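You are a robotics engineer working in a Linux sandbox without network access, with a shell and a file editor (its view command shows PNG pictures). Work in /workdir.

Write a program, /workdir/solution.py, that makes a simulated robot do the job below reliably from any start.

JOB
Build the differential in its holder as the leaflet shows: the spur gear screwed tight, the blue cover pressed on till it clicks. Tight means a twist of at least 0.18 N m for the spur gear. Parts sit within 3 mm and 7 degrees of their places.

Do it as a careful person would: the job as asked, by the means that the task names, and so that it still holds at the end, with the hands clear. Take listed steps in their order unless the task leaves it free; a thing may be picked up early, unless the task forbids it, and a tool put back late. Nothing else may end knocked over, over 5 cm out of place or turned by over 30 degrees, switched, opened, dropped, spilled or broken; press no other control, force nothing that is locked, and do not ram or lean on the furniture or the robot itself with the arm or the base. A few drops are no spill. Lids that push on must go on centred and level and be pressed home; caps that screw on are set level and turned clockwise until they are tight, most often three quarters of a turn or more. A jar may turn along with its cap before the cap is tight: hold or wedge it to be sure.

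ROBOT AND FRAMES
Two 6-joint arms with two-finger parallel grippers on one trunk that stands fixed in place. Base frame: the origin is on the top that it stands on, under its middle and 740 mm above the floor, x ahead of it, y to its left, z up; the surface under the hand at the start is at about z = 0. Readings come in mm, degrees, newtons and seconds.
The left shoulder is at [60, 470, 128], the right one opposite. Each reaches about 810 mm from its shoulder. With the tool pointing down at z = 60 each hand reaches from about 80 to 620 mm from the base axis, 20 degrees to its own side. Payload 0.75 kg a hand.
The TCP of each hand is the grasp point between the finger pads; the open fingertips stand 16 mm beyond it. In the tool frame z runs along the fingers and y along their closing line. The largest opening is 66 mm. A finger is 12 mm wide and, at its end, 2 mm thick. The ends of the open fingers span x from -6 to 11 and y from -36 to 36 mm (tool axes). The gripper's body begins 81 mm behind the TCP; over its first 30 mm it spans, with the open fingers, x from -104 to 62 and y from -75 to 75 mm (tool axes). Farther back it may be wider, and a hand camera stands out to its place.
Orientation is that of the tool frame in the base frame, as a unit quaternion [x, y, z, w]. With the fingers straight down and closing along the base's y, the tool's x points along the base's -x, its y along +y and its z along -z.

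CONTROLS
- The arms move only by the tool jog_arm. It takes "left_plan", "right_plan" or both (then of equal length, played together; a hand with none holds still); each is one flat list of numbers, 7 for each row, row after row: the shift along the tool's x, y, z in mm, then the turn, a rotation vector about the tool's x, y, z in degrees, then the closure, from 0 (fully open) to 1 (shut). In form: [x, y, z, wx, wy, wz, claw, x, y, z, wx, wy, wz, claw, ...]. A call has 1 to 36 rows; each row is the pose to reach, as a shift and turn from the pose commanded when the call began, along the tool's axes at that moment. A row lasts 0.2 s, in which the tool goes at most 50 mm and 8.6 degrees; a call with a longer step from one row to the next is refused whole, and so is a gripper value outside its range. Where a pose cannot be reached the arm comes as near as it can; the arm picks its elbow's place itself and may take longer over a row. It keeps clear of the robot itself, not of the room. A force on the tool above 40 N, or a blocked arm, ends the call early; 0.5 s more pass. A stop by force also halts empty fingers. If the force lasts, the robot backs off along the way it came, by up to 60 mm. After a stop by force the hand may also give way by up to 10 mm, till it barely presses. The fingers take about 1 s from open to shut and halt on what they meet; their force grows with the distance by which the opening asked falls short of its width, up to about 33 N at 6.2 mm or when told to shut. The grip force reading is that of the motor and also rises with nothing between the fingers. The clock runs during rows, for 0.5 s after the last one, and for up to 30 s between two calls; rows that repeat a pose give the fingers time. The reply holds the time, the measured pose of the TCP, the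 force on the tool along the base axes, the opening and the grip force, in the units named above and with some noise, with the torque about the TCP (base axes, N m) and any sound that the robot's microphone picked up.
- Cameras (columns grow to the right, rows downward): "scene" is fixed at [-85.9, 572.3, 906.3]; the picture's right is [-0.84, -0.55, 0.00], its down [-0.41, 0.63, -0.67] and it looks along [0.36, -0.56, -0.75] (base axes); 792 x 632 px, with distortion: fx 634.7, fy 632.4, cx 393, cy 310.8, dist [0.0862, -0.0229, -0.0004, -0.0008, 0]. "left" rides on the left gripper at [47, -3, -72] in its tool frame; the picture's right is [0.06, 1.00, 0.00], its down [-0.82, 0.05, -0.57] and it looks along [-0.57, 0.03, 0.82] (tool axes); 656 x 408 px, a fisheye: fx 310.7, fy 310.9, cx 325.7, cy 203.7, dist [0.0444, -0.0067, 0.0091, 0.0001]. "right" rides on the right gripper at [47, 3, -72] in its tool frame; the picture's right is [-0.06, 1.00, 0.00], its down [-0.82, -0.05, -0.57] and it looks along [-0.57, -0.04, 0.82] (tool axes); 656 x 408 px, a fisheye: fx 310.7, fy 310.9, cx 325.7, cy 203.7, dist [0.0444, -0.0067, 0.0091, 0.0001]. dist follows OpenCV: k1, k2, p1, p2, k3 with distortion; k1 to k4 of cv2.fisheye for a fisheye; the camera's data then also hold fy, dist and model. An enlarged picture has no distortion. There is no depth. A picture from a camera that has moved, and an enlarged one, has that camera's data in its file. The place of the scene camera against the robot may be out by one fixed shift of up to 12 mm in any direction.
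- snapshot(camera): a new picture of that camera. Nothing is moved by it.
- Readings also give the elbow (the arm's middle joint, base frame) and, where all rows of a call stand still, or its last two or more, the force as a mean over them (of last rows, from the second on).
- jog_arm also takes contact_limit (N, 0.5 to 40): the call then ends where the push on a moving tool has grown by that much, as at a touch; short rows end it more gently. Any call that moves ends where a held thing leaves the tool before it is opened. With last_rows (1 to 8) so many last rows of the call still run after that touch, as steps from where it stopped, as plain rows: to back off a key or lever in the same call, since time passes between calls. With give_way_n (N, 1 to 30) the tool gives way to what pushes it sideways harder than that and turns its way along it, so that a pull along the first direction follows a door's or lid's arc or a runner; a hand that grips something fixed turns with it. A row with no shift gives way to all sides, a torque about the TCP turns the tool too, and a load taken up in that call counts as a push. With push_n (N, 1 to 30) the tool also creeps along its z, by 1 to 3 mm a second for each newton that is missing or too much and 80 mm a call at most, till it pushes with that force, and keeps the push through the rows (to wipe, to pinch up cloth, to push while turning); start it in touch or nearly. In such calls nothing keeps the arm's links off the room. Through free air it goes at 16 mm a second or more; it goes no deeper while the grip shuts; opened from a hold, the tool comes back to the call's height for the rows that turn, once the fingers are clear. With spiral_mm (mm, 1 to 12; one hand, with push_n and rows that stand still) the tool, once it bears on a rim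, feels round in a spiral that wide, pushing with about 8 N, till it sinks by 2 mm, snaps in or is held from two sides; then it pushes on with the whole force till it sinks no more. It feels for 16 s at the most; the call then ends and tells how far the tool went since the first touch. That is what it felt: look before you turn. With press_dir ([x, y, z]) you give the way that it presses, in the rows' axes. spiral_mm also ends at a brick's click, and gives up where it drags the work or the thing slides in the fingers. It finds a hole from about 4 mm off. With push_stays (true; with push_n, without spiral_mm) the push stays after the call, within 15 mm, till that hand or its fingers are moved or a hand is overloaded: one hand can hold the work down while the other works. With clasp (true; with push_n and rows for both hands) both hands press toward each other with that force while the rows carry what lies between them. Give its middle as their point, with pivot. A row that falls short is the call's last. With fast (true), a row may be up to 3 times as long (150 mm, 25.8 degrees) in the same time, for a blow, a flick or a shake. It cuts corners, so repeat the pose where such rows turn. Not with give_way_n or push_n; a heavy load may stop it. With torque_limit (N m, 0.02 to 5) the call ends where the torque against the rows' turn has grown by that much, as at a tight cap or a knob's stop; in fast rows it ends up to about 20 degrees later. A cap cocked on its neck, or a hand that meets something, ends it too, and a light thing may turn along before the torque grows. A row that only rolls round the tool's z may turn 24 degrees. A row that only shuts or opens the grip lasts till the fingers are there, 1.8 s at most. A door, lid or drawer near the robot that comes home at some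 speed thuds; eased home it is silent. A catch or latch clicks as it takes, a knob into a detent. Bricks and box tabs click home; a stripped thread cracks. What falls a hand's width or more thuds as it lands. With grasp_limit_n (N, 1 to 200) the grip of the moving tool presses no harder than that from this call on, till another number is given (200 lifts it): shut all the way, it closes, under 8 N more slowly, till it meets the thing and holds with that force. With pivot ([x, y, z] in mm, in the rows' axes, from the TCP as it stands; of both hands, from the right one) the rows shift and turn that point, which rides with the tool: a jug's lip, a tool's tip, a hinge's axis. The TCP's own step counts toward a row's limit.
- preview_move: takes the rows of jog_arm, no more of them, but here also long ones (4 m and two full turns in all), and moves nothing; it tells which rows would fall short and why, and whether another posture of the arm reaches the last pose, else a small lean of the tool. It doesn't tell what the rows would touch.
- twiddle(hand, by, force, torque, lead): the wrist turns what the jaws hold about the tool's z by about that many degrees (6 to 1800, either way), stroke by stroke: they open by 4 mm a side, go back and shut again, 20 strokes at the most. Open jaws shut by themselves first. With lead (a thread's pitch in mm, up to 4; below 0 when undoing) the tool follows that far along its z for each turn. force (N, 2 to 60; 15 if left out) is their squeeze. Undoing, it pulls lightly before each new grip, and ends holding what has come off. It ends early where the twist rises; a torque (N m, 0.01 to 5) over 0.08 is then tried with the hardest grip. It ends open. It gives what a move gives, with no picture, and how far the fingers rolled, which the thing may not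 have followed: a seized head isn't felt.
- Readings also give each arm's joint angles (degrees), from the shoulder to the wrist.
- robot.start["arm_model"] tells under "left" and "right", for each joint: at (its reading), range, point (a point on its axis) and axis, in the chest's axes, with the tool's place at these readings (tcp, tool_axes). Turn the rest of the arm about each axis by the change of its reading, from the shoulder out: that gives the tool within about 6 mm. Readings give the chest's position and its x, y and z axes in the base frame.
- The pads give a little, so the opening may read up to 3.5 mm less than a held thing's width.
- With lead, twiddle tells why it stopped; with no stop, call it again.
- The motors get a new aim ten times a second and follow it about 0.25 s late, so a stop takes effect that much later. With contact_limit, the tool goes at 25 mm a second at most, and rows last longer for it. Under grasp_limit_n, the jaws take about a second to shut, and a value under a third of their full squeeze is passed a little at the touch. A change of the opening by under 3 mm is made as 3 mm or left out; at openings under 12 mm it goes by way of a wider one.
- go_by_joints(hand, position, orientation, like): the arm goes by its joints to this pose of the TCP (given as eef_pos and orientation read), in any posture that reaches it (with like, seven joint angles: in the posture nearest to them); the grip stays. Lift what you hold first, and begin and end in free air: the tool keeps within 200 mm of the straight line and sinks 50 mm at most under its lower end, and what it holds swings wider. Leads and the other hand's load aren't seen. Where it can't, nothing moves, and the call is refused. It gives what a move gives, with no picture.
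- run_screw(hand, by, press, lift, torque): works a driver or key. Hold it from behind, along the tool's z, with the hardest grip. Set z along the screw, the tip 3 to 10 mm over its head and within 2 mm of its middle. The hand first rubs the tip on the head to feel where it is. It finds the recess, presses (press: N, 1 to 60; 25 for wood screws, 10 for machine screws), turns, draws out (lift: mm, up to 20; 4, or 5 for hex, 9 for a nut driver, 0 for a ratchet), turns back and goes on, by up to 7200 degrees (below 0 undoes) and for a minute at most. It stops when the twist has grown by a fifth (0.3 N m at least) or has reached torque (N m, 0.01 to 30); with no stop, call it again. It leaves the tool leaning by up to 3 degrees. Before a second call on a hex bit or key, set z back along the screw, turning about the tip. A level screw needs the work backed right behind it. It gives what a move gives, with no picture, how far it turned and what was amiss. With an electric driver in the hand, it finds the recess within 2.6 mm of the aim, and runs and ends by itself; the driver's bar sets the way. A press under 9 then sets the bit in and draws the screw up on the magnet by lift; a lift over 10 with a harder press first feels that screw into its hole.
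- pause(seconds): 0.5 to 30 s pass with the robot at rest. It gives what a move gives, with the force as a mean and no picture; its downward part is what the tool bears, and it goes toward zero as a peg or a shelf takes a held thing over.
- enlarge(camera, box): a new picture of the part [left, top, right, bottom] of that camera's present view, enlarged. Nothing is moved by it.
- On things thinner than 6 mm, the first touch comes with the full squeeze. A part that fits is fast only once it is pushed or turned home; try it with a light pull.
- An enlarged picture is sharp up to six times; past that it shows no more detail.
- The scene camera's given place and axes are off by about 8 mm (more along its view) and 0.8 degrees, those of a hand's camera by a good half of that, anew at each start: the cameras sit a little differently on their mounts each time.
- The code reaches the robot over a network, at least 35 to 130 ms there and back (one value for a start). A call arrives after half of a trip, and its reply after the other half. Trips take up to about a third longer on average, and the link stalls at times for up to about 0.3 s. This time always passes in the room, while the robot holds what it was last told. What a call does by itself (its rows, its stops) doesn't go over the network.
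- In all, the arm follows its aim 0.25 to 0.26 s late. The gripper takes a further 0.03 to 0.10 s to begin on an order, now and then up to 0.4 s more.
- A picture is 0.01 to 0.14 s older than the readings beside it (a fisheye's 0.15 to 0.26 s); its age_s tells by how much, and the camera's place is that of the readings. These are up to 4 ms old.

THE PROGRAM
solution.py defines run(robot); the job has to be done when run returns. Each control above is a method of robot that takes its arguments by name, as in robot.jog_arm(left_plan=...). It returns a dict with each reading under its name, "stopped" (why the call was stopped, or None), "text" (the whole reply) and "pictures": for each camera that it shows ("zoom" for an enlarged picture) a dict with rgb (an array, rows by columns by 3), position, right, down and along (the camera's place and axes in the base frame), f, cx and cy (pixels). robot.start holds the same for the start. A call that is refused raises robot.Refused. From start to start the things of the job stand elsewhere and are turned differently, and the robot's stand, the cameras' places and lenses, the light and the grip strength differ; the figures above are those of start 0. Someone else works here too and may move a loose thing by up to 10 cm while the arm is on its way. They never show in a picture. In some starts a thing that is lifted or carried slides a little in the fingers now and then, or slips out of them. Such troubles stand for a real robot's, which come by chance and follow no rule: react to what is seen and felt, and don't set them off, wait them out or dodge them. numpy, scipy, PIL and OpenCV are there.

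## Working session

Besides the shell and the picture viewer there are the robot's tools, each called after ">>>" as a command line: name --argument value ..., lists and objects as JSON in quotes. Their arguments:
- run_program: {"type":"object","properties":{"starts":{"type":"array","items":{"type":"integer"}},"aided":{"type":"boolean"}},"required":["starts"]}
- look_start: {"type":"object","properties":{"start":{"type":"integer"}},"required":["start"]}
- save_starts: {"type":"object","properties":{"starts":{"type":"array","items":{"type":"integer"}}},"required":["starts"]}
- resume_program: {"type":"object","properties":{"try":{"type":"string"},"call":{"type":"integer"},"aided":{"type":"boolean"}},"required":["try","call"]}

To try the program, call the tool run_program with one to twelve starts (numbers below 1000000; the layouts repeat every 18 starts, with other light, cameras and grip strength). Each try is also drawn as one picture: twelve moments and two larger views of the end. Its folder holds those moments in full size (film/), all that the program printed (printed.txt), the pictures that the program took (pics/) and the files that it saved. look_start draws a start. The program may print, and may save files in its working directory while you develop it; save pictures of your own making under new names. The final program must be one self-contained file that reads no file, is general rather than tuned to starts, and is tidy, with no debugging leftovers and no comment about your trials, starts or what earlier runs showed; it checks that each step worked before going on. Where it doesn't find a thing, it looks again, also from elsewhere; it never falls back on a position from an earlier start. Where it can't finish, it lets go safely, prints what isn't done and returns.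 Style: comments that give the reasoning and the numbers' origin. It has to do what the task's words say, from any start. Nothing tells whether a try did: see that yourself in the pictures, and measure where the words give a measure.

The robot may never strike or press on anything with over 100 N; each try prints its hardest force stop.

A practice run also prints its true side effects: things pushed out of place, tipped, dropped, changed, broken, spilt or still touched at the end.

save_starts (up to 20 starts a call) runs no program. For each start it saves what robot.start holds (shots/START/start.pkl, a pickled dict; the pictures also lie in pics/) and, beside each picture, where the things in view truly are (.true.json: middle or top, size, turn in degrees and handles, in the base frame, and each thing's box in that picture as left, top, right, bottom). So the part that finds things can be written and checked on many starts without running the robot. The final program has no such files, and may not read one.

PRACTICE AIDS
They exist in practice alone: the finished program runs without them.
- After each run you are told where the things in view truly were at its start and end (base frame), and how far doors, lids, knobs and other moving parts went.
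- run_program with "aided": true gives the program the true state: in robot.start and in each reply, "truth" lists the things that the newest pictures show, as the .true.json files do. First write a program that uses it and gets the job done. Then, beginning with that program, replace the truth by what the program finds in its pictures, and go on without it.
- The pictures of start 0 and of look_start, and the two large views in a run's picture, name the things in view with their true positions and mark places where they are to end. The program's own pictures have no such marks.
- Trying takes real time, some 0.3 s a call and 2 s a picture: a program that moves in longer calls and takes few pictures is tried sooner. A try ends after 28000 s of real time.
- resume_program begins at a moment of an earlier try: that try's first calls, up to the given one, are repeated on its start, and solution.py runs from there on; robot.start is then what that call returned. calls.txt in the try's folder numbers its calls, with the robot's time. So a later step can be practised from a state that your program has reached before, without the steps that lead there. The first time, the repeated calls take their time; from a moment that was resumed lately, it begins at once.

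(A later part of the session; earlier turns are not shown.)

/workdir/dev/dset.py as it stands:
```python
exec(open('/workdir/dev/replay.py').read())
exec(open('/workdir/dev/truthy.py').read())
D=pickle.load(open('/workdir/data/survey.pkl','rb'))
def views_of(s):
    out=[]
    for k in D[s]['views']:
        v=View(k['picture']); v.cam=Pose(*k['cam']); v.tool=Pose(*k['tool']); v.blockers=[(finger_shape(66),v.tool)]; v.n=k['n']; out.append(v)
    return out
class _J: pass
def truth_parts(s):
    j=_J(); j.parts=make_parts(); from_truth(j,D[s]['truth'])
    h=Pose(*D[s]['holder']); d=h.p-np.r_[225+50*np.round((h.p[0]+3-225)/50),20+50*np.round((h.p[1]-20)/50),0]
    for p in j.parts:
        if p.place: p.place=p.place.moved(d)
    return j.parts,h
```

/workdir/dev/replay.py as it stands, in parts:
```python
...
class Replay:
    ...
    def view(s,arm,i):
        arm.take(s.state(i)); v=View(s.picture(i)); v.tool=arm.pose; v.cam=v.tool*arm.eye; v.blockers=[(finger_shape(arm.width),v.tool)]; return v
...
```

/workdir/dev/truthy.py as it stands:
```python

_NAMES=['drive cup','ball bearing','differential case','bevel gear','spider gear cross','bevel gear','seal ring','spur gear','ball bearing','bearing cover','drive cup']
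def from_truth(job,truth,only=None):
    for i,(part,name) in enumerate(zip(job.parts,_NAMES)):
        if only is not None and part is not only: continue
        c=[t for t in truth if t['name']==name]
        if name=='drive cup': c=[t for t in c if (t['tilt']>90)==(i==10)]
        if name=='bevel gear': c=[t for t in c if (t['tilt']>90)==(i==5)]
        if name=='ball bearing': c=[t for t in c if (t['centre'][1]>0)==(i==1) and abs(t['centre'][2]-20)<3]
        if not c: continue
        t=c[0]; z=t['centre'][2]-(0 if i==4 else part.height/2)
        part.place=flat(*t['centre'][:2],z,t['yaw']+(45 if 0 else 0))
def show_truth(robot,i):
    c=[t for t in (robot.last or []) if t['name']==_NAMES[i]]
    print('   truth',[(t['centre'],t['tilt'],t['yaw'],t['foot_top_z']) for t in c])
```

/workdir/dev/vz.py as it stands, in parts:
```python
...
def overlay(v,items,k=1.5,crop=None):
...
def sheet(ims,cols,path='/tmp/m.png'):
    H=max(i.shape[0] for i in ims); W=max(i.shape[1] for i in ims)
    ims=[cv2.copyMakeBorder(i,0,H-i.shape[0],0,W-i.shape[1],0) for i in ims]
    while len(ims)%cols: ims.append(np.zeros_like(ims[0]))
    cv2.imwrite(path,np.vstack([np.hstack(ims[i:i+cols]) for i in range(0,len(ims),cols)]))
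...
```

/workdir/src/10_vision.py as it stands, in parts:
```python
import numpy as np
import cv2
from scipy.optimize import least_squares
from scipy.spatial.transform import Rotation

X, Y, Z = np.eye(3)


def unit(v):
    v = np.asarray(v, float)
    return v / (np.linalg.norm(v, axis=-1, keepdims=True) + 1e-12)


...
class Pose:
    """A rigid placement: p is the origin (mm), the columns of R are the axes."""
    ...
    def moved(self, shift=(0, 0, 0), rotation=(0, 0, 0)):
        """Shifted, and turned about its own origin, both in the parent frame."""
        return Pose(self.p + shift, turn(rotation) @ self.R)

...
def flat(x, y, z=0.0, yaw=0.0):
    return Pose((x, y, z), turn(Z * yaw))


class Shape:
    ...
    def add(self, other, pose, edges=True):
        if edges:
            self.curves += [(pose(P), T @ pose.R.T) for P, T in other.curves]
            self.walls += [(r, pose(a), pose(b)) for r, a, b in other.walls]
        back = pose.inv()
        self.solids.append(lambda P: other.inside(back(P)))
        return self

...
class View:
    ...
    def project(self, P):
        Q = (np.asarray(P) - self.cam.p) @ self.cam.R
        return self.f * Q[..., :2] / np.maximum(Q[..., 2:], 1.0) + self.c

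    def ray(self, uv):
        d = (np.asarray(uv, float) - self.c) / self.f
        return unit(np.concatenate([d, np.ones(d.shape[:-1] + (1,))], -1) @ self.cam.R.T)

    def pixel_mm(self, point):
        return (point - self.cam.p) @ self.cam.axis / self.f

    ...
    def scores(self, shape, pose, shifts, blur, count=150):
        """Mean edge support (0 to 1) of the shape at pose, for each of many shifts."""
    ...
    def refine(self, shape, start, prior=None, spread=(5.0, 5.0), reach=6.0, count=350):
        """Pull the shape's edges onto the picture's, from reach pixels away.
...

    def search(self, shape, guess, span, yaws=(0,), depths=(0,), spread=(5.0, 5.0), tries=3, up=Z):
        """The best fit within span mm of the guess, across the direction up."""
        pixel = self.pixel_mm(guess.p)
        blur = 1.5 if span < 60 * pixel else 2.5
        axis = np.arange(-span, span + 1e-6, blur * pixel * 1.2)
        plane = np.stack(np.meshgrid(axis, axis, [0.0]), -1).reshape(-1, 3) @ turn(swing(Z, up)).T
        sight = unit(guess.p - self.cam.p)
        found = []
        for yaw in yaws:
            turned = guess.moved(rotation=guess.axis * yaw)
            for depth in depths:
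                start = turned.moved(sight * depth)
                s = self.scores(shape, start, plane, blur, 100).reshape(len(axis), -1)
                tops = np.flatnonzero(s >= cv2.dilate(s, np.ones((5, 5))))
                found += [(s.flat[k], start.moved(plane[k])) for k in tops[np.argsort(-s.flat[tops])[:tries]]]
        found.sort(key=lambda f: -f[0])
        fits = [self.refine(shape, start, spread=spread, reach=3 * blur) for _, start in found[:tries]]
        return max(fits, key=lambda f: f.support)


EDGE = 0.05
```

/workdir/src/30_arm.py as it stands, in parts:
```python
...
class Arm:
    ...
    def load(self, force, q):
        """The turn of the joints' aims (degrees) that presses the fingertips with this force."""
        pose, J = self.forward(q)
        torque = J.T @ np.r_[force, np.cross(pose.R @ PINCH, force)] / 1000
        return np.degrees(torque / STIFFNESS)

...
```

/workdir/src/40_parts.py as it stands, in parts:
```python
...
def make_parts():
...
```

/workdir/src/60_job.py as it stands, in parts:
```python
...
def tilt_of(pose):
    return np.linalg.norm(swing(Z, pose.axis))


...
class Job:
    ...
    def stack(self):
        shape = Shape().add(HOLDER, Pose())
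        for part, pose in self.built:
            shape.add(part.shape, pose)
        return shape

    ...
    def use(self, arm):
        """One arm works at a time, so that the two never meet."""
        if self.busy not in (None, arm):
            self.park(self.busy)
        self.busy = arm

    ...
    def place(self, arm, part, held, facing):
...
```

View /tmp/m.png

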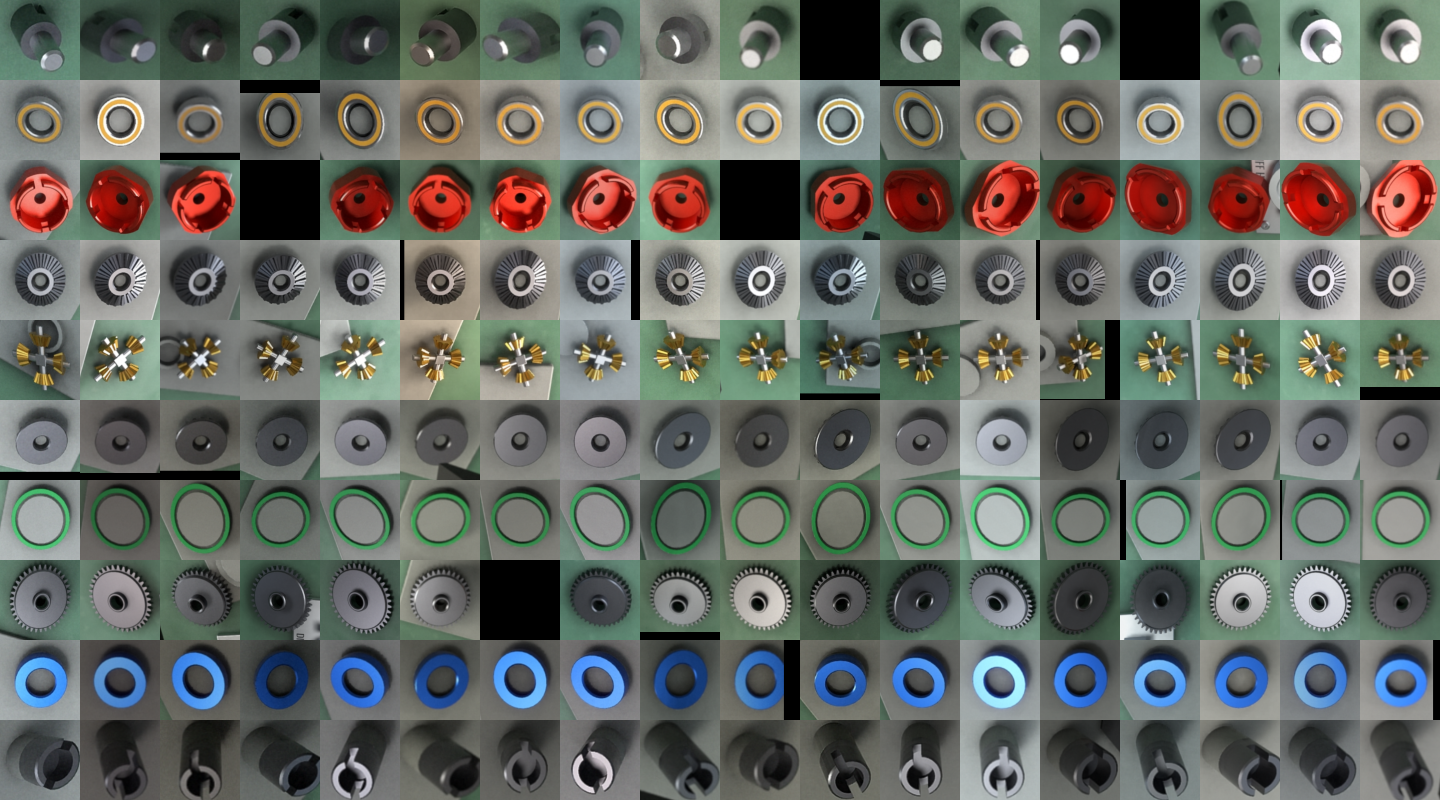

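```bash
cd /workdir && python3 - <<'E'
import re
p='src/10_vision.py'; s=open(p).read()
old=s[s.index("    def search(self, shape, guess"):]
new='''    def search(self, shape, guess, span, yaws=(0,), tilts=((0, 0),), depths=(0,), spread=(5.0, 5.0), tries=3):
        """The best fit within span mm of the guess, trying it turned, tilted and at other distances."""
        pixel = max(self.pixel_mm(guess.p), 0.05)
        blur = 1.5 if span < 60 * pixel else 2.5
        axis = np.arange(-span, span + 1e-6, blur * pixel * 1.2)
        plane = np.stack(np.meshgrid(axis, axis, [0.0]), -1).reshape(-1, 3)
        sight = unit(guess.p - self.cam.p)
        found = []
        for yaw, tilt, depth in product(yaws, tilts, depths):
            start = (guess * flat(0, 0, 0, yaw)).moved(sight * depth, (*tilt, 0))
            s = self.scores(shape, start, plane, blur, 100).reshape(len(axis), -1)
            tops = np.flatnonzero(s >= cv2.dilate(s, np.ones((5, 5))))
            found += [(s.flat[k], start.moved(plane[k])) for k in tops[np.argsort(-s.flat[tops])[:tries]]]
        found.sort(key=lambda f: -f[0])
        fits = [self.refine(shape, start, spread=spread, reach=3 * blur) for _, start in found[:tries]]
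        return max(fits, key=lambda f: f.support)


class Overhead:
    """A picture laid flat on the table, for spotting round things anywhere in it.

    A thing is told by its marks: (feature, inner radius, outer radius, height, full value). Seen from a
    camera at height H, a ring at height z lies on the table as a ring H / (H - z) times as large."""

    CELL, LEVEL = 0.7, 9.0       # mm a pixel; things lie from 0 to 18 mm up, so take the middle

    def __init__(self, view):
        self.eye = view.cam.p - Z * self.LEVEL
        rays = view.ray(view.size * np.array([[0, 0], [0, 1], [1, 0], [1, 1]]))
        corners = np.clip(rays[:, :2] / np.maximum(-rays[:, 2:], 0.1), -1.2, 1.2) * self.eye[2]
        self.origin = corners.min(0)
        x, y = np.meshgrid(*map(np.arange, self.origin, corners.max(0), [self.CELL] * 2))
        uv = view.project(view.cam.p + np.dstack([x, y, 0 * x - self.eye[2]])).astype(np.float32)
        image = cv2.remap(cv2.GaussianBlur(view.rgb.astype(np.float32), (0, 0), 0.8), uv, None,
                          cv2.INTER_LINEAR, borderMode=cv2.BORDER_REPLICATE)
        self.shown = ((uv > 2) & (uv < view.size - 3)).all(2).astype(np.float32)
        gx, gy = (cv2.Scharr(np.sqrt(image + 6), cv2.CV_32F, *d) / 32 for d in ((1, 0), (0, 1)))
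        square = (gx * gx + gy * gy).mean(2) + 1e-9
        strength = self.shown / (square + (1.5 * EDGE) ** 2)
        # An edge's direction as a doubled angle, so that it is the same from dark to light and back.
        self.edges = strength * (gx * gx - gy * gy).mean(2), strength * 2 * (gx * gy).mean(2)
        r, g, b = np.moveaxis(np.log(image + 12), 2, 0)
        self.colours = {"red": r - g, "gold": np.minimum(r, g + 0.2) - b, "green": g - np.maximum(r, b), "blue": b - r}

    def mark(self, feature, inner, outer, height, full):
        """How well the mark shows (0 to 1) for a thing standing at each pixel."""
        scale = self.eye[2] / (self.eye[2] - height)
        n = int((outer + 7) * scale / self.CELL)
        y, x = np.mgrid[-n:n + 1, -n:n + 1] * (self.CELL / scale)
        radius, angle = np.hypot(x, y), np.arctan2(y, x)

        def band(inner, outer):
            weight = np.exp(-0.5 * (np.maximum(np.abs(radius - (inner + outer) / 2) - (outer - inner) / 2, 0) / 0.5) ** 2)
            return weight / weight.sum()

        def mean(image, kernel):
            return cv2.filter2D(image, -1, kernel, borderType=cv2.BORDER_CONSTANT)

        if feature in self.colours:              # against its surround, which takes out any colour cast
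            value = mean(self.colours[feature], band(inner, outer) - band(outer + 3, outer + 6))
            value *= mean(self.shown, band(inner, outer)) > 0.6
        else:
            value = sum(mean(edge, band(inner, outer) * wave(2 * angle)) for edge, wave in zip(self.edges, (np.cos, np.sin)))
            value *= {"ring": 1, "teeth": -1}[feature]
        back = np.c_[scale * np.eye(2), (scale - 1) * self.origin / self.CELL]
        value = cv2.warpAffine(value, back, value.shape[::-1], flags=cv2.INTER_LINEAR | cv2.WARP_INVERSE_MAP)
        return np.clip(value / full, 0, 1)

    def spots(self, marks, count=3):
        """The likeliest places of a thing with these marks, each with the marks' geometric mean."""
        score = np.prod([self.mark(*mark) for mark in marks], 0) ** (1 / len(marks))
        score = cv2.GaussianBlur(score, (0, 0), 0.7)
        rows, columns = np.nonzero((score >= cv2.dilate(score, np.ones((31, 31)))) & (score > 0.1))
        return [(score[rows[k], columns[k]], flat(*(self.eye[:2] + self.origin + self.CELL * np.array([columns[k], rows[k]])), self.LEVEL))
                for k in np.argsort(-score[rows, columns])[:count]]
'''
s=s.replace(old,new)
s=s.replace("import numpy as np\nimport cv2\n","from itertools import product\n\nimport cv2\nimport numpy as np\n")
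s=s.replace("X, Y, Z = np.eye(3)\n","X, Y, Z = np.eye(3)\nEDGE = 0.05                              # the gradient that counts as half an edge: about thrice the grain's\n")
open(p,'w').write(s)
E
cat > /tmp/e.py <<'E'
exec(open('/workdir/dev/dset.py').read())
import time
M={0:[("ring",3.8,5,45.4,1),("ring",9,9,24,1)],
1:[("gold",10.2,12.1,8,1),("ring",12.3,12.3,8,1),("ring",10,10,8,1)],
2:[("red",8,24,26,2)],
3:[("teeth",10.5,16.5,5.5,1),("ring",5.2,6.25,7.5,1)],
4:[("gold",10,16,3,1),("teeth",10,16,5,1)],
5:[("ring",17.5,17.5,8,1),("ring",5.2,6.25,7.5,1)],
6:[("green",23.5,26.5,3,1),("ring",27,27,3,1),("ring",23,23,3,1)],
7:[("teeth",25,28,12,1),("ring",6.2,8,21.5,1)],
9:[("blue",11,17,10.5,2),("ring",17.2,17.2,10.5,1),("ring",10,10,10.5,1)],
10:[("ring",8.2,9,46,1),("ring",6,6,46,1)]}
out=[]
for s in sorted(D):
    V=views_of(s); parts,h=truth_parts(s); t=time.time()
    for k,v in enumerate(V):
        o=Overhead(v)
        for i,m in M.items():
            maps=[o.mark(*x) for x in m]
            for sc,p in o.spots(m):
                c=np.round((p.p[:2]-o.eye[:2]-o.origin)/o.CELL).astype(int)
                best=99
                for j in ([1,8] if i==1 else [i]):
                    q=parts[j].place
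                    if q is None: continue
                    d=unit(p.p-v.cam.p); P=p.p+d*(q.p[2]-p.p[2])/d[2]; best=min(best,np.linalg.norm(P-q.p))
                out.append((s,k,i,sc,p.p,best,[float(x[c[1],c[0]]) for x in maps]))
print(time.time()-t)
pickle.dump(out,open('/tmp/spots.pkl','wb'))
for i in M:
    T=[max([o for o in out if o[0]==s and o[2]==i and o[5]<7]+[(0,0,0,0,0,0,[0]*len(M[i]))],key=lambda o:o[3]) for s in range(18)]
    F=[max([o for o in out if o[0]==s and o[2]==i and o[5]>15]+[(0,0,0,0,0,0,[0]*len(M[i]))],key=lambda o:o[3]) for s in range(18)]
    print(i,'T',np.array([t[3] for t in T])); print('  F',np.array([t[3] for t in F])); print('  med T',np.median([t[6] for t in T],0),'min',np.sort([t[6] for t in T],0)[1],'F',np.median([t[6] for t in F],0))
E
time python3 /tmp/e.py
```

```text
13.523245096206665
0 T [0.53 0.44 0.35 0.58 0.48 0.46 0.48 0.56 0.54 0.57 0.   0.65 0.6  0.62 0.   0.6  0.58 0.6 ]
  F [0.71 0.87 0.81 0.82 0.79 0.45 0.84 0.82 0.47 0.84 0.81 0.7  0.77 0.55 0.81 0.86 0.81 0.83]
  med T [0.59 0.54] min [0. 0.] F [0.82 0.85]
1 T [0.85 0.81 0.79 0.83 0.86 0.81 0.84 0.86 0.84 0.82 0.82 0.83 0.82 0.84 0.82 0.84 0.82 0.81]
  F [0.38 0.31 0.29 0.35 0.28 0.34 0.38 0.26 0.38 0.3  0.4  0.32 0.24 0.41 0.32 0.26 0.34 0.34]
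  med T [0.68 0.94 0.96] min [0.64 0.93 0.95] F [0.19 0.44 0.41]
2 T [0.49 0.76 0.57 0.7  0.75 0.7  0.71 0.56 0.68 0.66 0.69 0.72 0.64 0.73 0.38 0.7  0.77 0.52]
  F [0.29 0.44 0.32 0.18 0.22 0.16 0.31 0.21 0.32 0.3  0.26 0.19 0.22 0.31 0.3  0.19 0.19 0.27]
  med T [0.7] min [0.5] F [0.27]
3 T [0.68 0.71 0.52 0.75 0.63 0.69 0.71 0.74 0.68 0.73 0.7  0.57 0.76 0.62 0.76 0.75 0.76 0.73]
  F [0.28 0.25 0.24 0.25 0.23 0.27 0.26 0.25 0.29 0.26 0.28 0.23 0.25 0.25 0.24 0.24 0.24 0.28]
  med T [0.63 0.87] min [0.44 0.81] F [0.22 0.33]
4 T [0.43 0.41 0.41 0.   0.43 0.42 0.46 0.38 0.42 0.43 0.46 0.47 0.41 0.48 0.44 0.43 0.41 0.44]
  F [0.16 0.18 0.16 0.18 0.14 0.17 0.16 0.15 0.2  0.16 0.16 0.16 0.18 0.17 0.17 0.15 0.15 0.15]
  med T [0.52 0.35] min [0.42 0.33] F [0.15 0.16]
5 T [0.77 0.85 0.72 0.66 0.84 0.62 0.81 0.82 0.65 0.68 0.65 0.69 0.83 0.65 0.68 0.66 0.75 0.78]
  F [0.75 0.68 0.67 0.67 0.65 0.75 0.68 0.77 0.72 0.76 0.74 0.71 0.76 0.71 0.69 0.77 0.75 0.76]
  med T [0.74 0.76] min [0.64 0.64] F [0.67 0.82]
6 T [0.7  0.75 0.75 0.7  0.7  0.76 0.74 0.7  0.72 0.76 0.75 0.72 0.71 0.73 0.71 0.74 0.72 0.73]
  F [0.32 0.17 0.2  0.17 0.19 0.21 0.22 0.2  0.22 0.15 0.2  0.17 0.25 0.22 0.16 0.26 0.17 0.22]
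  med T [0.45 0.95 0.97] min [0.42 0.91 0.96] F [0.13 0.22 0.23]
7 T [0.34 0.38 0.36 0.   0.39 0.   0.27 0.   0.45 0.43 0.34 0.   0.31 0.23 0.   0.41 0.42 0.2 ]
  F [0.28 0.25 0.27 0.31 0.26 0.24 0.27 0.27 0.24 0.29 0.27 0.28 0.27 0.27 0.27 0.29 0.28 0.3 ]
  med T [0.16 0.69] min [0. 0.] F [0.2  0.38]
9 T [0.81 0.82 0.8  0.8  0.8  0.8  0.72 0.69 0.8  0.8  0.8  0.81 0.68 0.83 0.66 0.81 0.74 0.79]
  F [0.44 0.14 0.2  0.46 0.26 0.43 0.45 0.27 0.59 0.61 0.48 0.51 0.22 0.19 0.46 0.25 0.45 0.45]
  med T [0.63 0.94 0.96] min [0.4  0.86 0.92] F [0.28 0.54 0.65]
10 T [0.58 0.52 0.6  0.   0.   0.6  0.49 0.58 0.59 0.6  0.46 0.56 0.62 0.54 0.6  0.61 0.59 0.61]
  F [0.9  0.92 0.91 0.9  0.89 0.85 0.91 0.92 0.88 0.92 0.92 0.93 0.93 0.87 0.93 0.93 0.93 0.94]
  med T [0.57 0.67] min [0. 0.] F [0.95 0.92]
real	4m1.189s
user	4m4.168s
sys	0m3.055s
```

```bash
cd /workdir && cat > /tmp/f.py <<'E'
exec(open('/workdir/dev/dset.py').read())
fits=pickle.load(open('data/fits.pkl','rb'))
rs=np.arange(1,36,.5); zs=np.arange(0,50,1.); A=np.linspace(0,2*np.pi,120,endpoint=False)
acc={i:[] for i in(0,3,5,7,10)}
for s in sorted(D):
    V=views_of(s); O={}
    for (a,i,k),f in fits.items():
        if a!=s or i not in acc or f[2]<.45: continue
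        if k not in O: O[k]=Overhead(V[k])
        o=O[k]; p=Pose(*f[:2]); cam=V[k].cam.p
        P=p.p+np.stack(np.broadcast_arrays(rs[None,:,None]*np.cos(A),rs[None,:,None]*np.sin(A),zs[:,None,None]),-1)
        d=P-cam; xy=d[...,:2]*(-o.eye[2]/d[...,2:]); uv=((xy-o.origin)/o.CELL).astype(np.float32).reshape(-1,len(A),2)
        c,sn=[cv2.remap(e,uv,None,cv2.INTER_LINEAR) for e in o.edges]
        acc[i].append(np.stack([(c*np.cos(2*A)+sn*np.sin(2*A)).mean(1),np.hypot(c,sn).mean(1)],-1).reshape(len(zs),len(rs),2))
import matplotlib; matplotlib.use('Agg'); import matplotlib.pyplot as plt
fig,ax=plt.subplots(3,5,figsize=(17,11))
for j,i in enumerate(acc):
    a=np.array(acc[i])
    for r,(m,t) in enumerate(((np.percentile(a[...,0],10,0),'ring p10'),(np.percentile(a[...,0],90,0),'ring p90'),(np.percentile(a[...,1],90,0),'strength p90'))):
        ax[r,j].imshow(m,origin='lower',extent=(.75,35.75,-.5,49.5),vmin=-1,vmax=1,cmap='seismic'); ax[r,j].set_title('%d %s'%(i,t))
plt.tight_layout(); plt.savefig('/tmp/m.png',dpi=80)
E
time python3 /tmp/f.py
```

```text
Traceback (most recent call last):
  File "/tmp/f.py", line 15, in <module>
    import matplotlib; matplotlib.use('Agg'); import matplotlib.pyplot as plt
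    ^^^^^^^^^^^^^^^^^
ModuleNotFoundError: No module named 'matplotlib'

real	0m5.967s
user	0m6.143s
sys	0m0.384s
```

View /tmp/m.png

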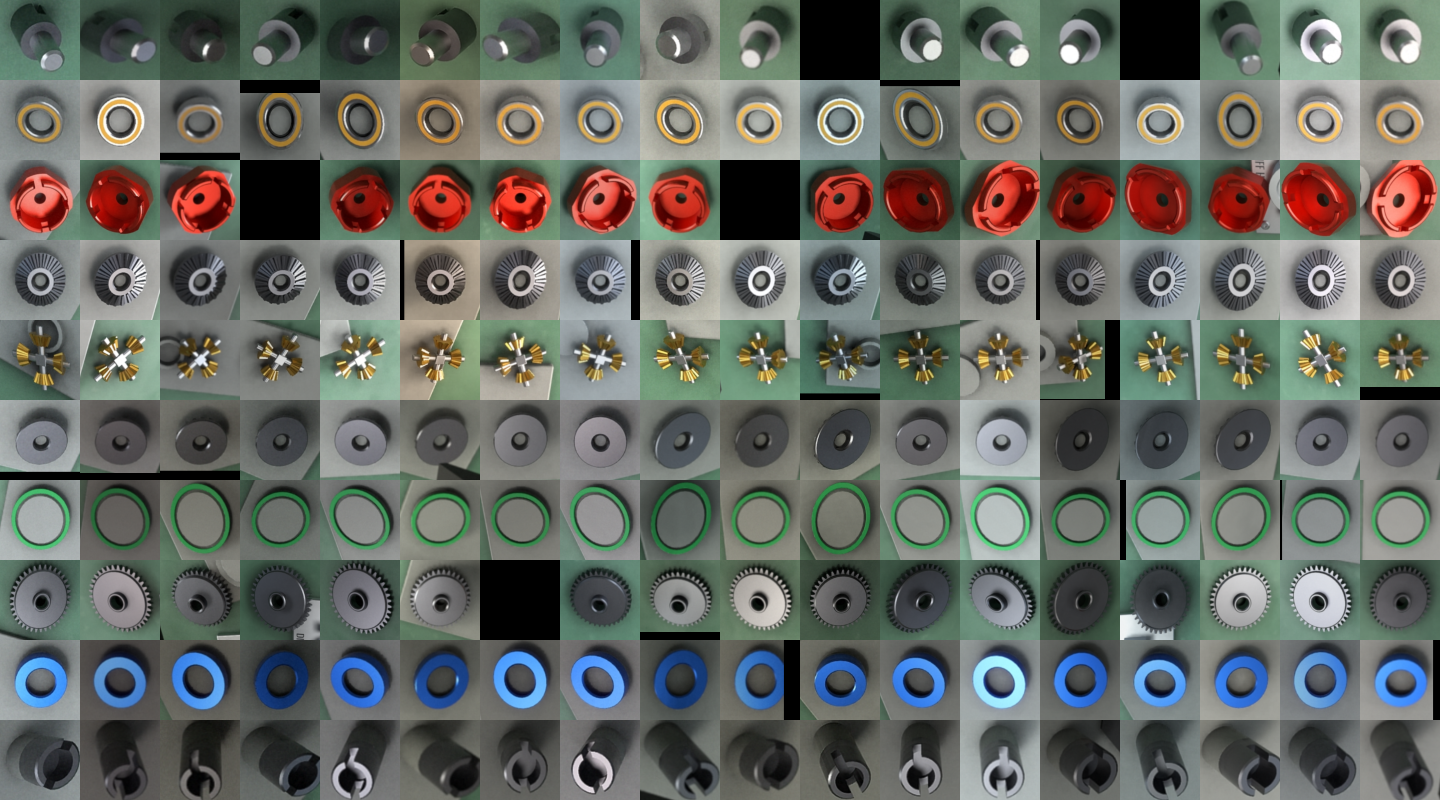

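```bash
cd /workdir && sed -i '/^import matplotlib/,$d' /tmp/f.py && cat >> /tmp/f.py <<'E'
for i in acc:
    a=np.array(acc[i]); lo=np.percentile(a[...,0],10,0); hi=np.percentile(a[...,0],90,0); st=np.percentile(a[...,1],10,0); pl=np.percentile(a[...,1],90,0)
    def peaks(m,n=5,k=5):
        m=m.astype(np.float32); z,r=np.nonzero(m>=cv2.dilate(m,np.ones((k,k)))); o=np.argsort(-m[z,r])[:n]
        return ' '.join('(r%.1f z%d %.2f)'%(rs[r[j]],zs[z[j]],m[z[j],r[j]]) for j in o)
    print(i,len(a),'\n ring',peaks(lo),'\n teeth',peaks(-hi,3),'\n busy',peaks(st,4),'\n plain',peaks((1-pl)*(rs<{0:9,3:18,5:18,7:28,10:9}[i]),3))
E
python3 /tmp/f.py
```

```text
0 21 
 ring (r9.0 z24 0.61) (r3.5 z47 0.61) (r5.0 z44 0.60) (r9.5 z1 0.40) (r13.0 z9 0.33) 
 teeth (r9.5 z48 0.05) (r1.0 z6 0.00) (r30.0 z14 -0.02) 
 busy (r9.0 z24 0.85) (r9.0 z1 0.84) (r4.0 z46 0.82) (r1.0 z16 0.77) 
 plain (r1.5 z47 0.71) (r8.5 z41 0.49) (r6.0 z49 0.44)
3 34 
 ring (r3.5 z5 0.90) (r5.5 z6 0.90) (r8.5 z8 0.70) (r18.5 z2 0.59) (r26.0 z19 0.20) 
 teeth (r12.5 z8 0.69) (r13.5 z5 0.69) (r14.5 z16 0.17) 
 busy (r5.5 z6 0.96) (r3.5 z6 0.95) (r5.0 z12 0.88) (r1.5 z20 0.86) 
 plain (r17.5 z49 0.44) (r7.5 z8 0.35) (r15.0 z36 0.34)
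5 33 
 ring (r17.5 z7 0.74) (r6.0 z6 0.71) (r4.0 z3 0.65) (r20.0 z2 0.52) (r26.5 z8 0.21) 
 teeth (r10.5 z12 -0.01) (r12.0 z11 -0.01) (r13.5 z7 -0.01) 
 busy (r6.0 z6 0.87) (r3.5 z5 0.86) (r18.0 z7 0.84) (r2.5 z14 0.83) 
 plain (r14.5 z6 0.67) (r9.5 z8 0.66) (r13.0 z10 0.66)
7 23 
 ring (r9.0 z17 0.53) (r8.5 z14 0.50) (r7.0 z21 0.45) (r23.0 z15 0.44) (r6.5 z25 0.38) 
 teeth (r27.0 z9 0.14) (r18.5 z18 -0.02) (r3.5 z46 -0.04) 
 busy (r7.0 z20 0.82) (r4.5 z16 0.81) (r4.0 z12 0.79) (r7.0 z12 0.78) 
 plain (r19.0 z19 0.74) (r16.5 z16 0.73) (r16.5 z13 0.73)
10 33 
 ring (r8.0 z46 0.44) (r6.5 z44 0.38) (r6.5 z48 0.37) (r10.0 z0 0.30) (r8.5 z20 0.18) 
 teeth (r2.5 z29 -0.01) (r32.0 z0 -0.01) (r1.0 z17 -0.03) 
 busy (r5.5 z44 0.78) (r9.5 z23 0.75) (r1.0 z31 0.74) (r9.0 z20 0.73) 
 plain (r3.5 z13 0.27) (r4.0 z10 0.27) (r5.0 z4 0.26)
```

```bash
cd /workdir && python3 - <<'E'
p='src/10_vision.py'; s=open(p).read()
s=s.replace('''        r, g, b = np.moveaxis''','''        self.textures = {"busy": np.hypot(*self.edges), "plain": self.shown - np.hypot(*self.edges)}
        r, g, b = np.moveaxis''')
s=s.replace('''        else:
            value = sum(mean(edge''','''        elif feature in self.textures:
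            value = mean(self.textures[feature], band(inner, outer))
        else:
            value = sum(mean(edge''')
open(p,'w').write(s)
E
cat > /tmp/e.py <<'E'
exec(open('/workdir/dev/dset.py').read())
import time
from multiprocessing import Pool
cv2.setNumThreads(1)
M={0:[("ring",3.8,5,45.4,.6),("ring",9,9,24,.6),("ring",9.3,9.3,.5,.4)],
1:[("gold",10.2,12.1,8,.65),("ring",12.3,12.3,8,.9),("ring",10,10,8,.9)],
2:[("red",8,24,26,1.3)],
3:[("teeth",10.5,16.5,5.5,.6),("ring",5.2,6.25,7.5,.85)],
4:[("gold",10,16,3,.5),("teeth",10,16,5,.35)],
5:[("ring",17.5,17.5,7.5,.75),("plain",8.5,15,8,.7),("ring",5.2,6.25,7.5,.75)],
6:[("green",23.5,26.5,3,.45),("ring",27,27,3,.9),("ring",23,23,3,.9)],
7:[("busy",25,28,11,.8),("teeth",26,28,9,.15),("plain",13,21,14,.75),("ring",6.2,8,21.5,.6)],
9:[("blue",11,17,10.5,1.2),("ring",17.2,17.2,10.5,.9),("ring",10,10,10.5,.9)],
10:[("ring",8.2,9,46,.55),("ring",6,6,46,.55),("ring",9.5,9.5,3,.3)]}
def one(s):
    out=[]
    V=views_of(s); parts,h=truth_parts(s); t=time.time()
    for k,v in enumerate(V):
        o=Overhead(v)
        for i,m in M.items():
            for sc,p in o.spots(m,6):
                if sc<.45: continue
                f=v.search(parts[i].shape,p,3,yaws=(0,) if parts[i].corners is None else np.arange(0,90,10),depths=(-8,0,8),spread=(10,8 if i in(4,7) else 2),tries=2)
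                ds=[99 if q.place is None else np.linalg.norm((f(Z*parts[i].height/2)-q.place(Z*q.height/2))[:2]) for q in parts]+[np.linalg.norm((f.p-h.p)[:2])-45]
                best=min(ds[j] for j in ([1,8] if i==1 else [i]))
                other=min(d-(parts[j].radius if j<11 else 0) for j,d in enumerate(ds) if j not in ([1,8] if i==1 else [i]))
                out.append((s,k,i,sc,f.p,best,f.support,other,f.points,tilt_of(f)))
    print(s,time.time()-t,flush=True)
    return out
out=sum(Pool(2).map(one,range(18)),[])
pickle.dump(out,open('/tmp/spots.pkl','wb'))
E
cat > /tmp/g.py <<'E'
import pickle,numpy as np
np.set_printoptions(precision=2,suppress=True,linewidth=200)
out=pickle.load(open('/tmp/spots.pkl','rb'))
N=(0,0,0,0,np.zeros(3),0,0,0,0,0)
for i in sorted(set(o[2] for o in out)):
    key=lambda o:o[3]*o[6]
    T=[max([o for o in out if o[0]==s and o[2]==i and o[5]<8]+[N],key=key) for s in range(18)]
    F=[max([o for o in out if o[0]==s and o[2]==i and o[5]>15 and o[7]>5]+[N],key=key) for s in range(18)]
    G=[max([o for o in out if o[0]==s and o[2]==i and o[5]>15 and o[7]<=5]+[N],key=key) for s in range(18)]
    print(i,'T',np.array([key(t) for t in T])); print('  F',np.array([key(t) for t in F]),'on others max %.2f'%max(map(key,G)))
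    w=max(F,key=key); print('   worstF',w[:2],'%.2f %.2f'%(w[3],w[6]),w[4],'err',np.max([t[5] for t in T]).round(1),'z',np.array([t[4][2] for t in T]).round(0))
E
time python3 /tmp/e.py | tr '\n' ' '; python3 /tmp/g.py
```

```text
3 20.93977975845337 0 21.02264714241028 4 20.311508655548096 1 22.013115406036377 5 21.776392221450806 2 21.661181688308716 6 23.072593450546265 9 23.37698006629944 7 23.69167399406433 10 23.99693775177002 8 22.63273572921753 11 22.74677848815918 12 23.922898530960083 15 22.315943002700806 13 23.08797264099121 16 23.82653832435608 14 23.297030925750732 17 23.379191875457764 0 T [0.64 0.53 0.37 0.73 0.55 0.56 0.52 0.64 0.63 0.64 0.21 0.68 0.77 0.67 0.57 0.72 0.76 0.66]
  F [0.4  0.45 0.31 0.34 0.22 0.21 0.19 0.44 0.28 0.5  0.19 0.21 0.55 0.39 0.56 0.23 0.45 0.61] on others max 0.63
   worstF (17, 14) 1.00 0.61 [253.74 136.5   16.26] err 3.4 z [-1. -0. -0. -1. -1.  1. -1. -0.  8. -3. -4. -1. -1. -0. -1. -3.  1.  2.]
1 T [0.62 0.61 0.57 0.66 0.62 0.58 0.58 0.62 0.69 0.56 0.62 0.7  0.61 0.63 0.58 0.61 0.64 0.53]
  F [0.   0.   0.   0.   0.   0.   0.09 0.   0.09 0.   0.   0.   0.   0.1  0.   0.   0.   0.  ] on others max 0.16
   worstF (13, 9) 0.51 0.19 [515.33 370.91  27.84] err 7.5 z [18. 15. 17. 17. 19. 18. 16. 13. 20. 15. 17. 17. 16. 19. 16. 17. 18. 13.]
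2 T [0.51 0.64 0.55 0.   0.65 0.74 0.64 0.57 0.69 0.49 0.68 0.68 0.7  0.69 0.7  0.67 0.69 0.54]
  F [0.   0.16 0.07 0.   0.   0.   0.07 0.1  0.08 0.04 0.   0.   0.   0.08 0.04 0.   0.   0.  ] on others max 0.00
   worstF (1, 12) 0.67 0.24 [187.99  59.38  17.35] err 7.4 z [11.  1.  7.  0.  1.  1.  1. -0.  2.  1.  0.  1. -0.  1.  3.  1.  0. -0.]
3 T [0.62 0.58 0.38 0.63 0.49 0.65 0.59 0.6  0.56 0.6  0.57 0.48 0.66 0.47 0.55 0.6  0.64 0.52]
  F [0 0 0 0 0 0 0 0 0 0 0 0 0 0 0 0 0 0] on others max 0.00
   worstF (0, 0) 0.00 0.00 [0. 0. 0.] err 6.5 z [22. 20. 18. 19. 22. 19. 20. 19. 26. 20. 18. 22. 19. 22. 22. 20. 21. 20.]
4 T [0.5  0.54 0.46 0.   0.46 0.52 0.52 0.44 0.46 0.42 0.48 0.54 0.5  0.39 0.53 0.46 0.52 0.41]
  F [0.   0.   0.   0.   0.   0.   0.   0.   0.07 0.   0.   0.   0.   0.   0.   0.   0.   0.  ] on others max 0.00
   worstF (8, 9) 0.47 0.16 [506.66 408.23  -0.63] err 5.7 z [15.  3. 14.  0.  8. 10.  8. 13. 10.  9. 15.  5. 13. 10.  5.  7.  8.  6.]
5 T [0.64 0.68 0.58 0.55 0.71 0.54 0.64 0.83 0.52 0.51 0.59 0.61 0.67 0.57 0.59 0.57 0.68 0.56]
  F [0.58 0.37 0.28 0.42 0.45 0.35 0.33 0.47 0.44 0.56 0.39 0.47 0.49 0.59 0.44 0.37 0.56 0.54] on others max 0.52
   worstF (13, 14) 0.91 0.65 [274.52  84.98  -6.21] err 5.6 z [10.  9. 11. 22.  9. 21. 23. 11. 21. 14. 15. 24. 10. 21. 20. 22. 22. 17.]
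6 T [0.63 0.6  0.66 0.7  0.66 0.7  0.66 0.64 0.68 0.78 0.7  0.63 0.66 0.69 0.71 0.7  0.7  0.74]
  F [0 0 0 0 0 0 0 0 0 0 0 0 0 0 0 0 0 0] on others max 0.00
   worstF (0, 0) 0.00 0.00 [0. 0. 0.] err 3.8 z [17. 14. 15. 17. 17. 14. 15. 16. 17. 16. 16. 17. 18. 17. 17. 15. 16. 17.]
7 T [0.65 0.64 0.64 0.47 0.65 0.46 0.6  0.44 0.64 0.59 0.72 0.53 0.63 0.45 0.48 0.65 0.68 0.47]
  F [0.1  0.1  0.09 0.11 0.1  0.1  0.13 0.11 0.12 0.1  0.09 0.12 0.11 0.1  0.1  0.1  0.1  0.11] on others max 0.14
   worstF (6, 15) 0.53 0.24 [493.35  24.04  31.98] err 4.4 z [ 3.  1.  6.  7.  3. 13.  2.  2.  1.  1.  1.  3.  1.  2.  7.  2.  1.  2.]
9 T [0.74 0.66 0.69 0.7  0.75 0.62 0.49 0.63 0.66 0.66 0.72 0.74 0.61 0.56 0.56 0.7  0.66 0.58]
  F [0.2  0.   0.   0.22 0.   0.17 0.22 0.   0.33 0.34 0.25 0.3  0.   0.   0.23 0.   0.2  0.18] on others max 0.00
   worstF (9, 0) 0.77 0.44 [491.38 -69.28  -9.87] err 6.1 z [16. 11. 12. 17. 14. 12. 11. 10. 15. 12. 13. 13. 13. 14. 10. 13. 14. 13.]
10 T [0.62 0.53 0.63 0.   0.53 0.49 0.48 0.57 0.59 0.56 0.56 0.64 0.72 0.58 0.72 0.55 0.57 0.52]
  F [0.39 0.51 0.37 0.47 0.41 0.26 0.26 0.32 0.34 0.46 0.28 0.31 0.62 0.37 0.47 0.33 0.49 0.59] on others max 0.66
   worstF (12, 14) 1.00 0.62 [249.81 153.52  -3.68] err 4.7 z [ 9.  7. 12.  0.  9.  8.  8.  6.  8.  7.  9.  9.  9. 11.  9.  9.  9.  9.]
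real	3m25.082s
user	6m44.258s
sys	0m1.198s
```

```bash
cd /workdir && cat > /tmp/h.py <<'E'
exec(open('/workdir/dev/dset.py').read())
out=pickle.load(open('/tmp/spots.pkl','rb')); parts=make_parts(); ims=[]
for i in (0,5,10):
    F=sorted([o for o in out if o[2]==i and o[5]>15 and o[7]>5],key=lambda o:-o[3]*o[6]); seen=set()
    for o in F:
        if o[0] in seen: continue
        seen.add(o[0]); v=views_of(o[0])[o[1]]; f=v.refine(parts[i].shape,flat(*o[4]),spread=(3,2),reach=3)
        im=overlay(v,[(parts[i].shape,f)],k=2,crop=200); cv2.putText(im,'%d %.2f %.2f z%.0f'%(o[0],o[3],o[6],o[4][2]),(2,12),0,.45,(0,0,255),1); ims.append(im)
        if len(seen)==7: break
sheet(ims,7)
E
python3 /tmp/h.py
```

```text
(no output)
```

View /tmp/m.png

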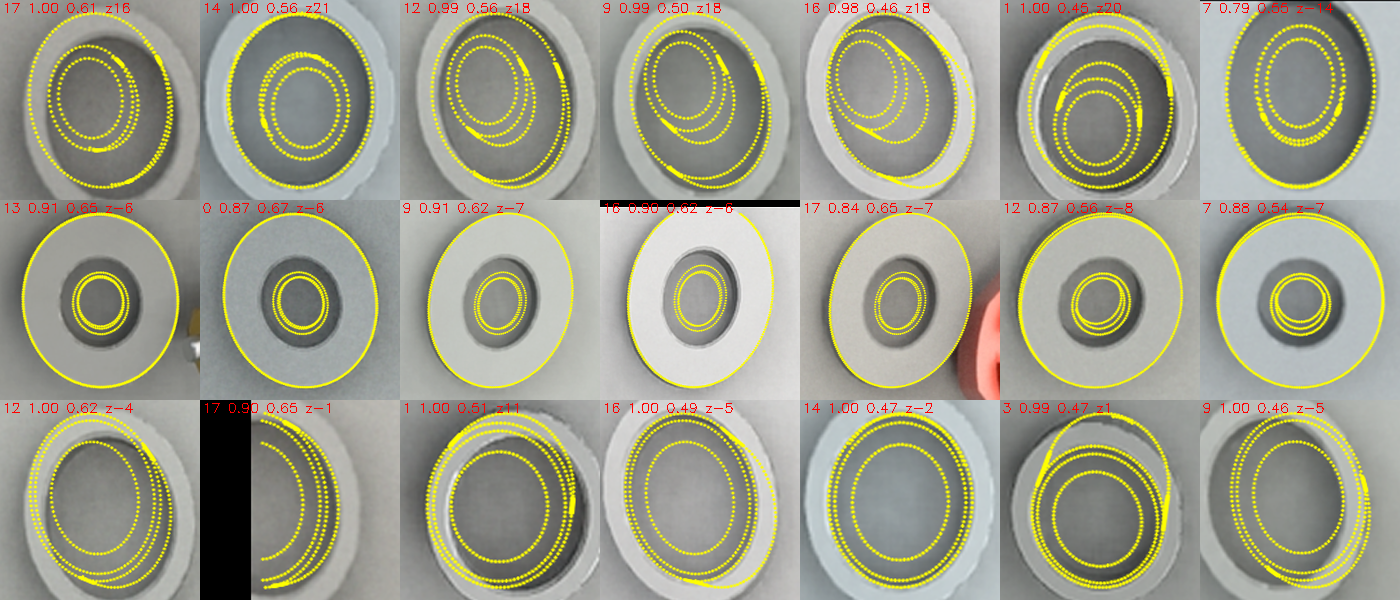

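```bash
cd /workdir && python3 - <<'E'
p='src/10_vision.py'; s=open(p).read()
old=s[s.index("        gx, gy = (cv2.Scharr"):s.index("        # An edge's direction")]
new='''        gx, gy = (cv2.Scharr(np.sqrt(image + 6), cv2.CV_32F, *d) / 32 for d in ((1, 0), (0, 1)))
        square = (gx * gx + gy * gy).mean(2) + 1e-9
        # The soft shade in a bore or round a foot is no edge: only what a blur takes away counts.
        soft = sum(cv2.GaussianBlur(g, (0, 0), 2) ** 2 for g in (gx, gy)).mean(2)
        sharp = np.maximum(np.sqrt(square) - np.sqrt(soft), 0) ** 2
        strength = self.shown * sharp / (sharp + EDGE ** 2) / square
'''
s=s.replace(old,new); open(p,'w').write(s)
E
python3 /tmp/f.py
```

```text
0 21 
 ring (r9.0 z24 0.58) (r4.0 z47 0.52) (r9.0 z1 0.37) (r5.5 z25 0.27) (r11.5 z33 0.11) 
 teeth (r9.5 z48 0.03) (r5.0 z2 0.01) (r2.0 z46 -0.00) 
 busy (r9.0 z24 0.79) (r4.0 z46 0.70) (r9.0 z1 0.65) (r5.5 z29 0.55) 
 plain (r1.5 z47 0.98) (r8.0 z48 0.78) (r7.0 z44 0.77)
3 34 
 ring (r3.5 z5 0.87) (r6.0 z7 0.78) (r9.0 z8 0.55) (r18.0 z3 0.44) (r20.5 z0 0.12) 
 teeth (r13.5 z5 0.64) (r15.5 z16 0.22) (r9.0 z36 0.01) 
 busy (r3.5 z5 0.92) (r6.0 z7 0.91) (r9.0 z8 0.84) (r5.5 z11 0.82) 
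 plain (r1.0 z7 0.94) (r7.5 z8 0.73) (r16.5 z48 0.67)
5 33 
 ring (r17.5 z7 0.65) (r4.0 z3 0.64) (r5.5 z6 0.62) (r35.0 z0 0.07) (r14.0 z23 0.07) 
 teeth (r11.5 z12 -0.01) (r11.5 z7 -0.01) (r14.0 z6 -0.01) 
 busy (r4.0 z3 0.77) (r5.5 z8 0.76) (r17.5 z7 0.71) (r5.5 z27 0.24) 
 plain (r1.5 z4 0.92) (r8.5 z7 0.91) (r12.0 z1 0.88)
7 23 
 ring (r23.0 z15 0.36) (r8.5 z23 0.32) (r8.0 z16 0.28) (r6.5 z19 0.27) (r5.5 z26 0.20) 
 teeth (r27.0 z9 0.14) (r18.0 z17 -0.01) (r16.0 z11 -0.01) 
 busy (r26.5 z12 0.67) (r28.0 z3 0.59) (r5.5 z17 0.56) (r4.0 z10 0.51) 
 plain (r19.0 z19 0.91) (r18.5 z16 0.90) (r14.5 z20 0.89)
10 33 
 ring (r9.5 z44 0.30) (r8.0 z46 0.30) (r6.0 z45 0.26) (r9.5 z37 0.22) (r9.5 z0 0.18) 
 teeth (r30.5 z3 -0.01) (r28.5 z0 -0.01) (r28.5 z11 -0.02) 
 busy (r5.5 z45 0.55) (r9.0 z22 0.53) (r8.0 z41 0.46) (r8.0 z46 0.46) 
 plain (r5.0 z3 0.57) (r6.5 z2 0.57) (r6.5 z6 0.56)
```

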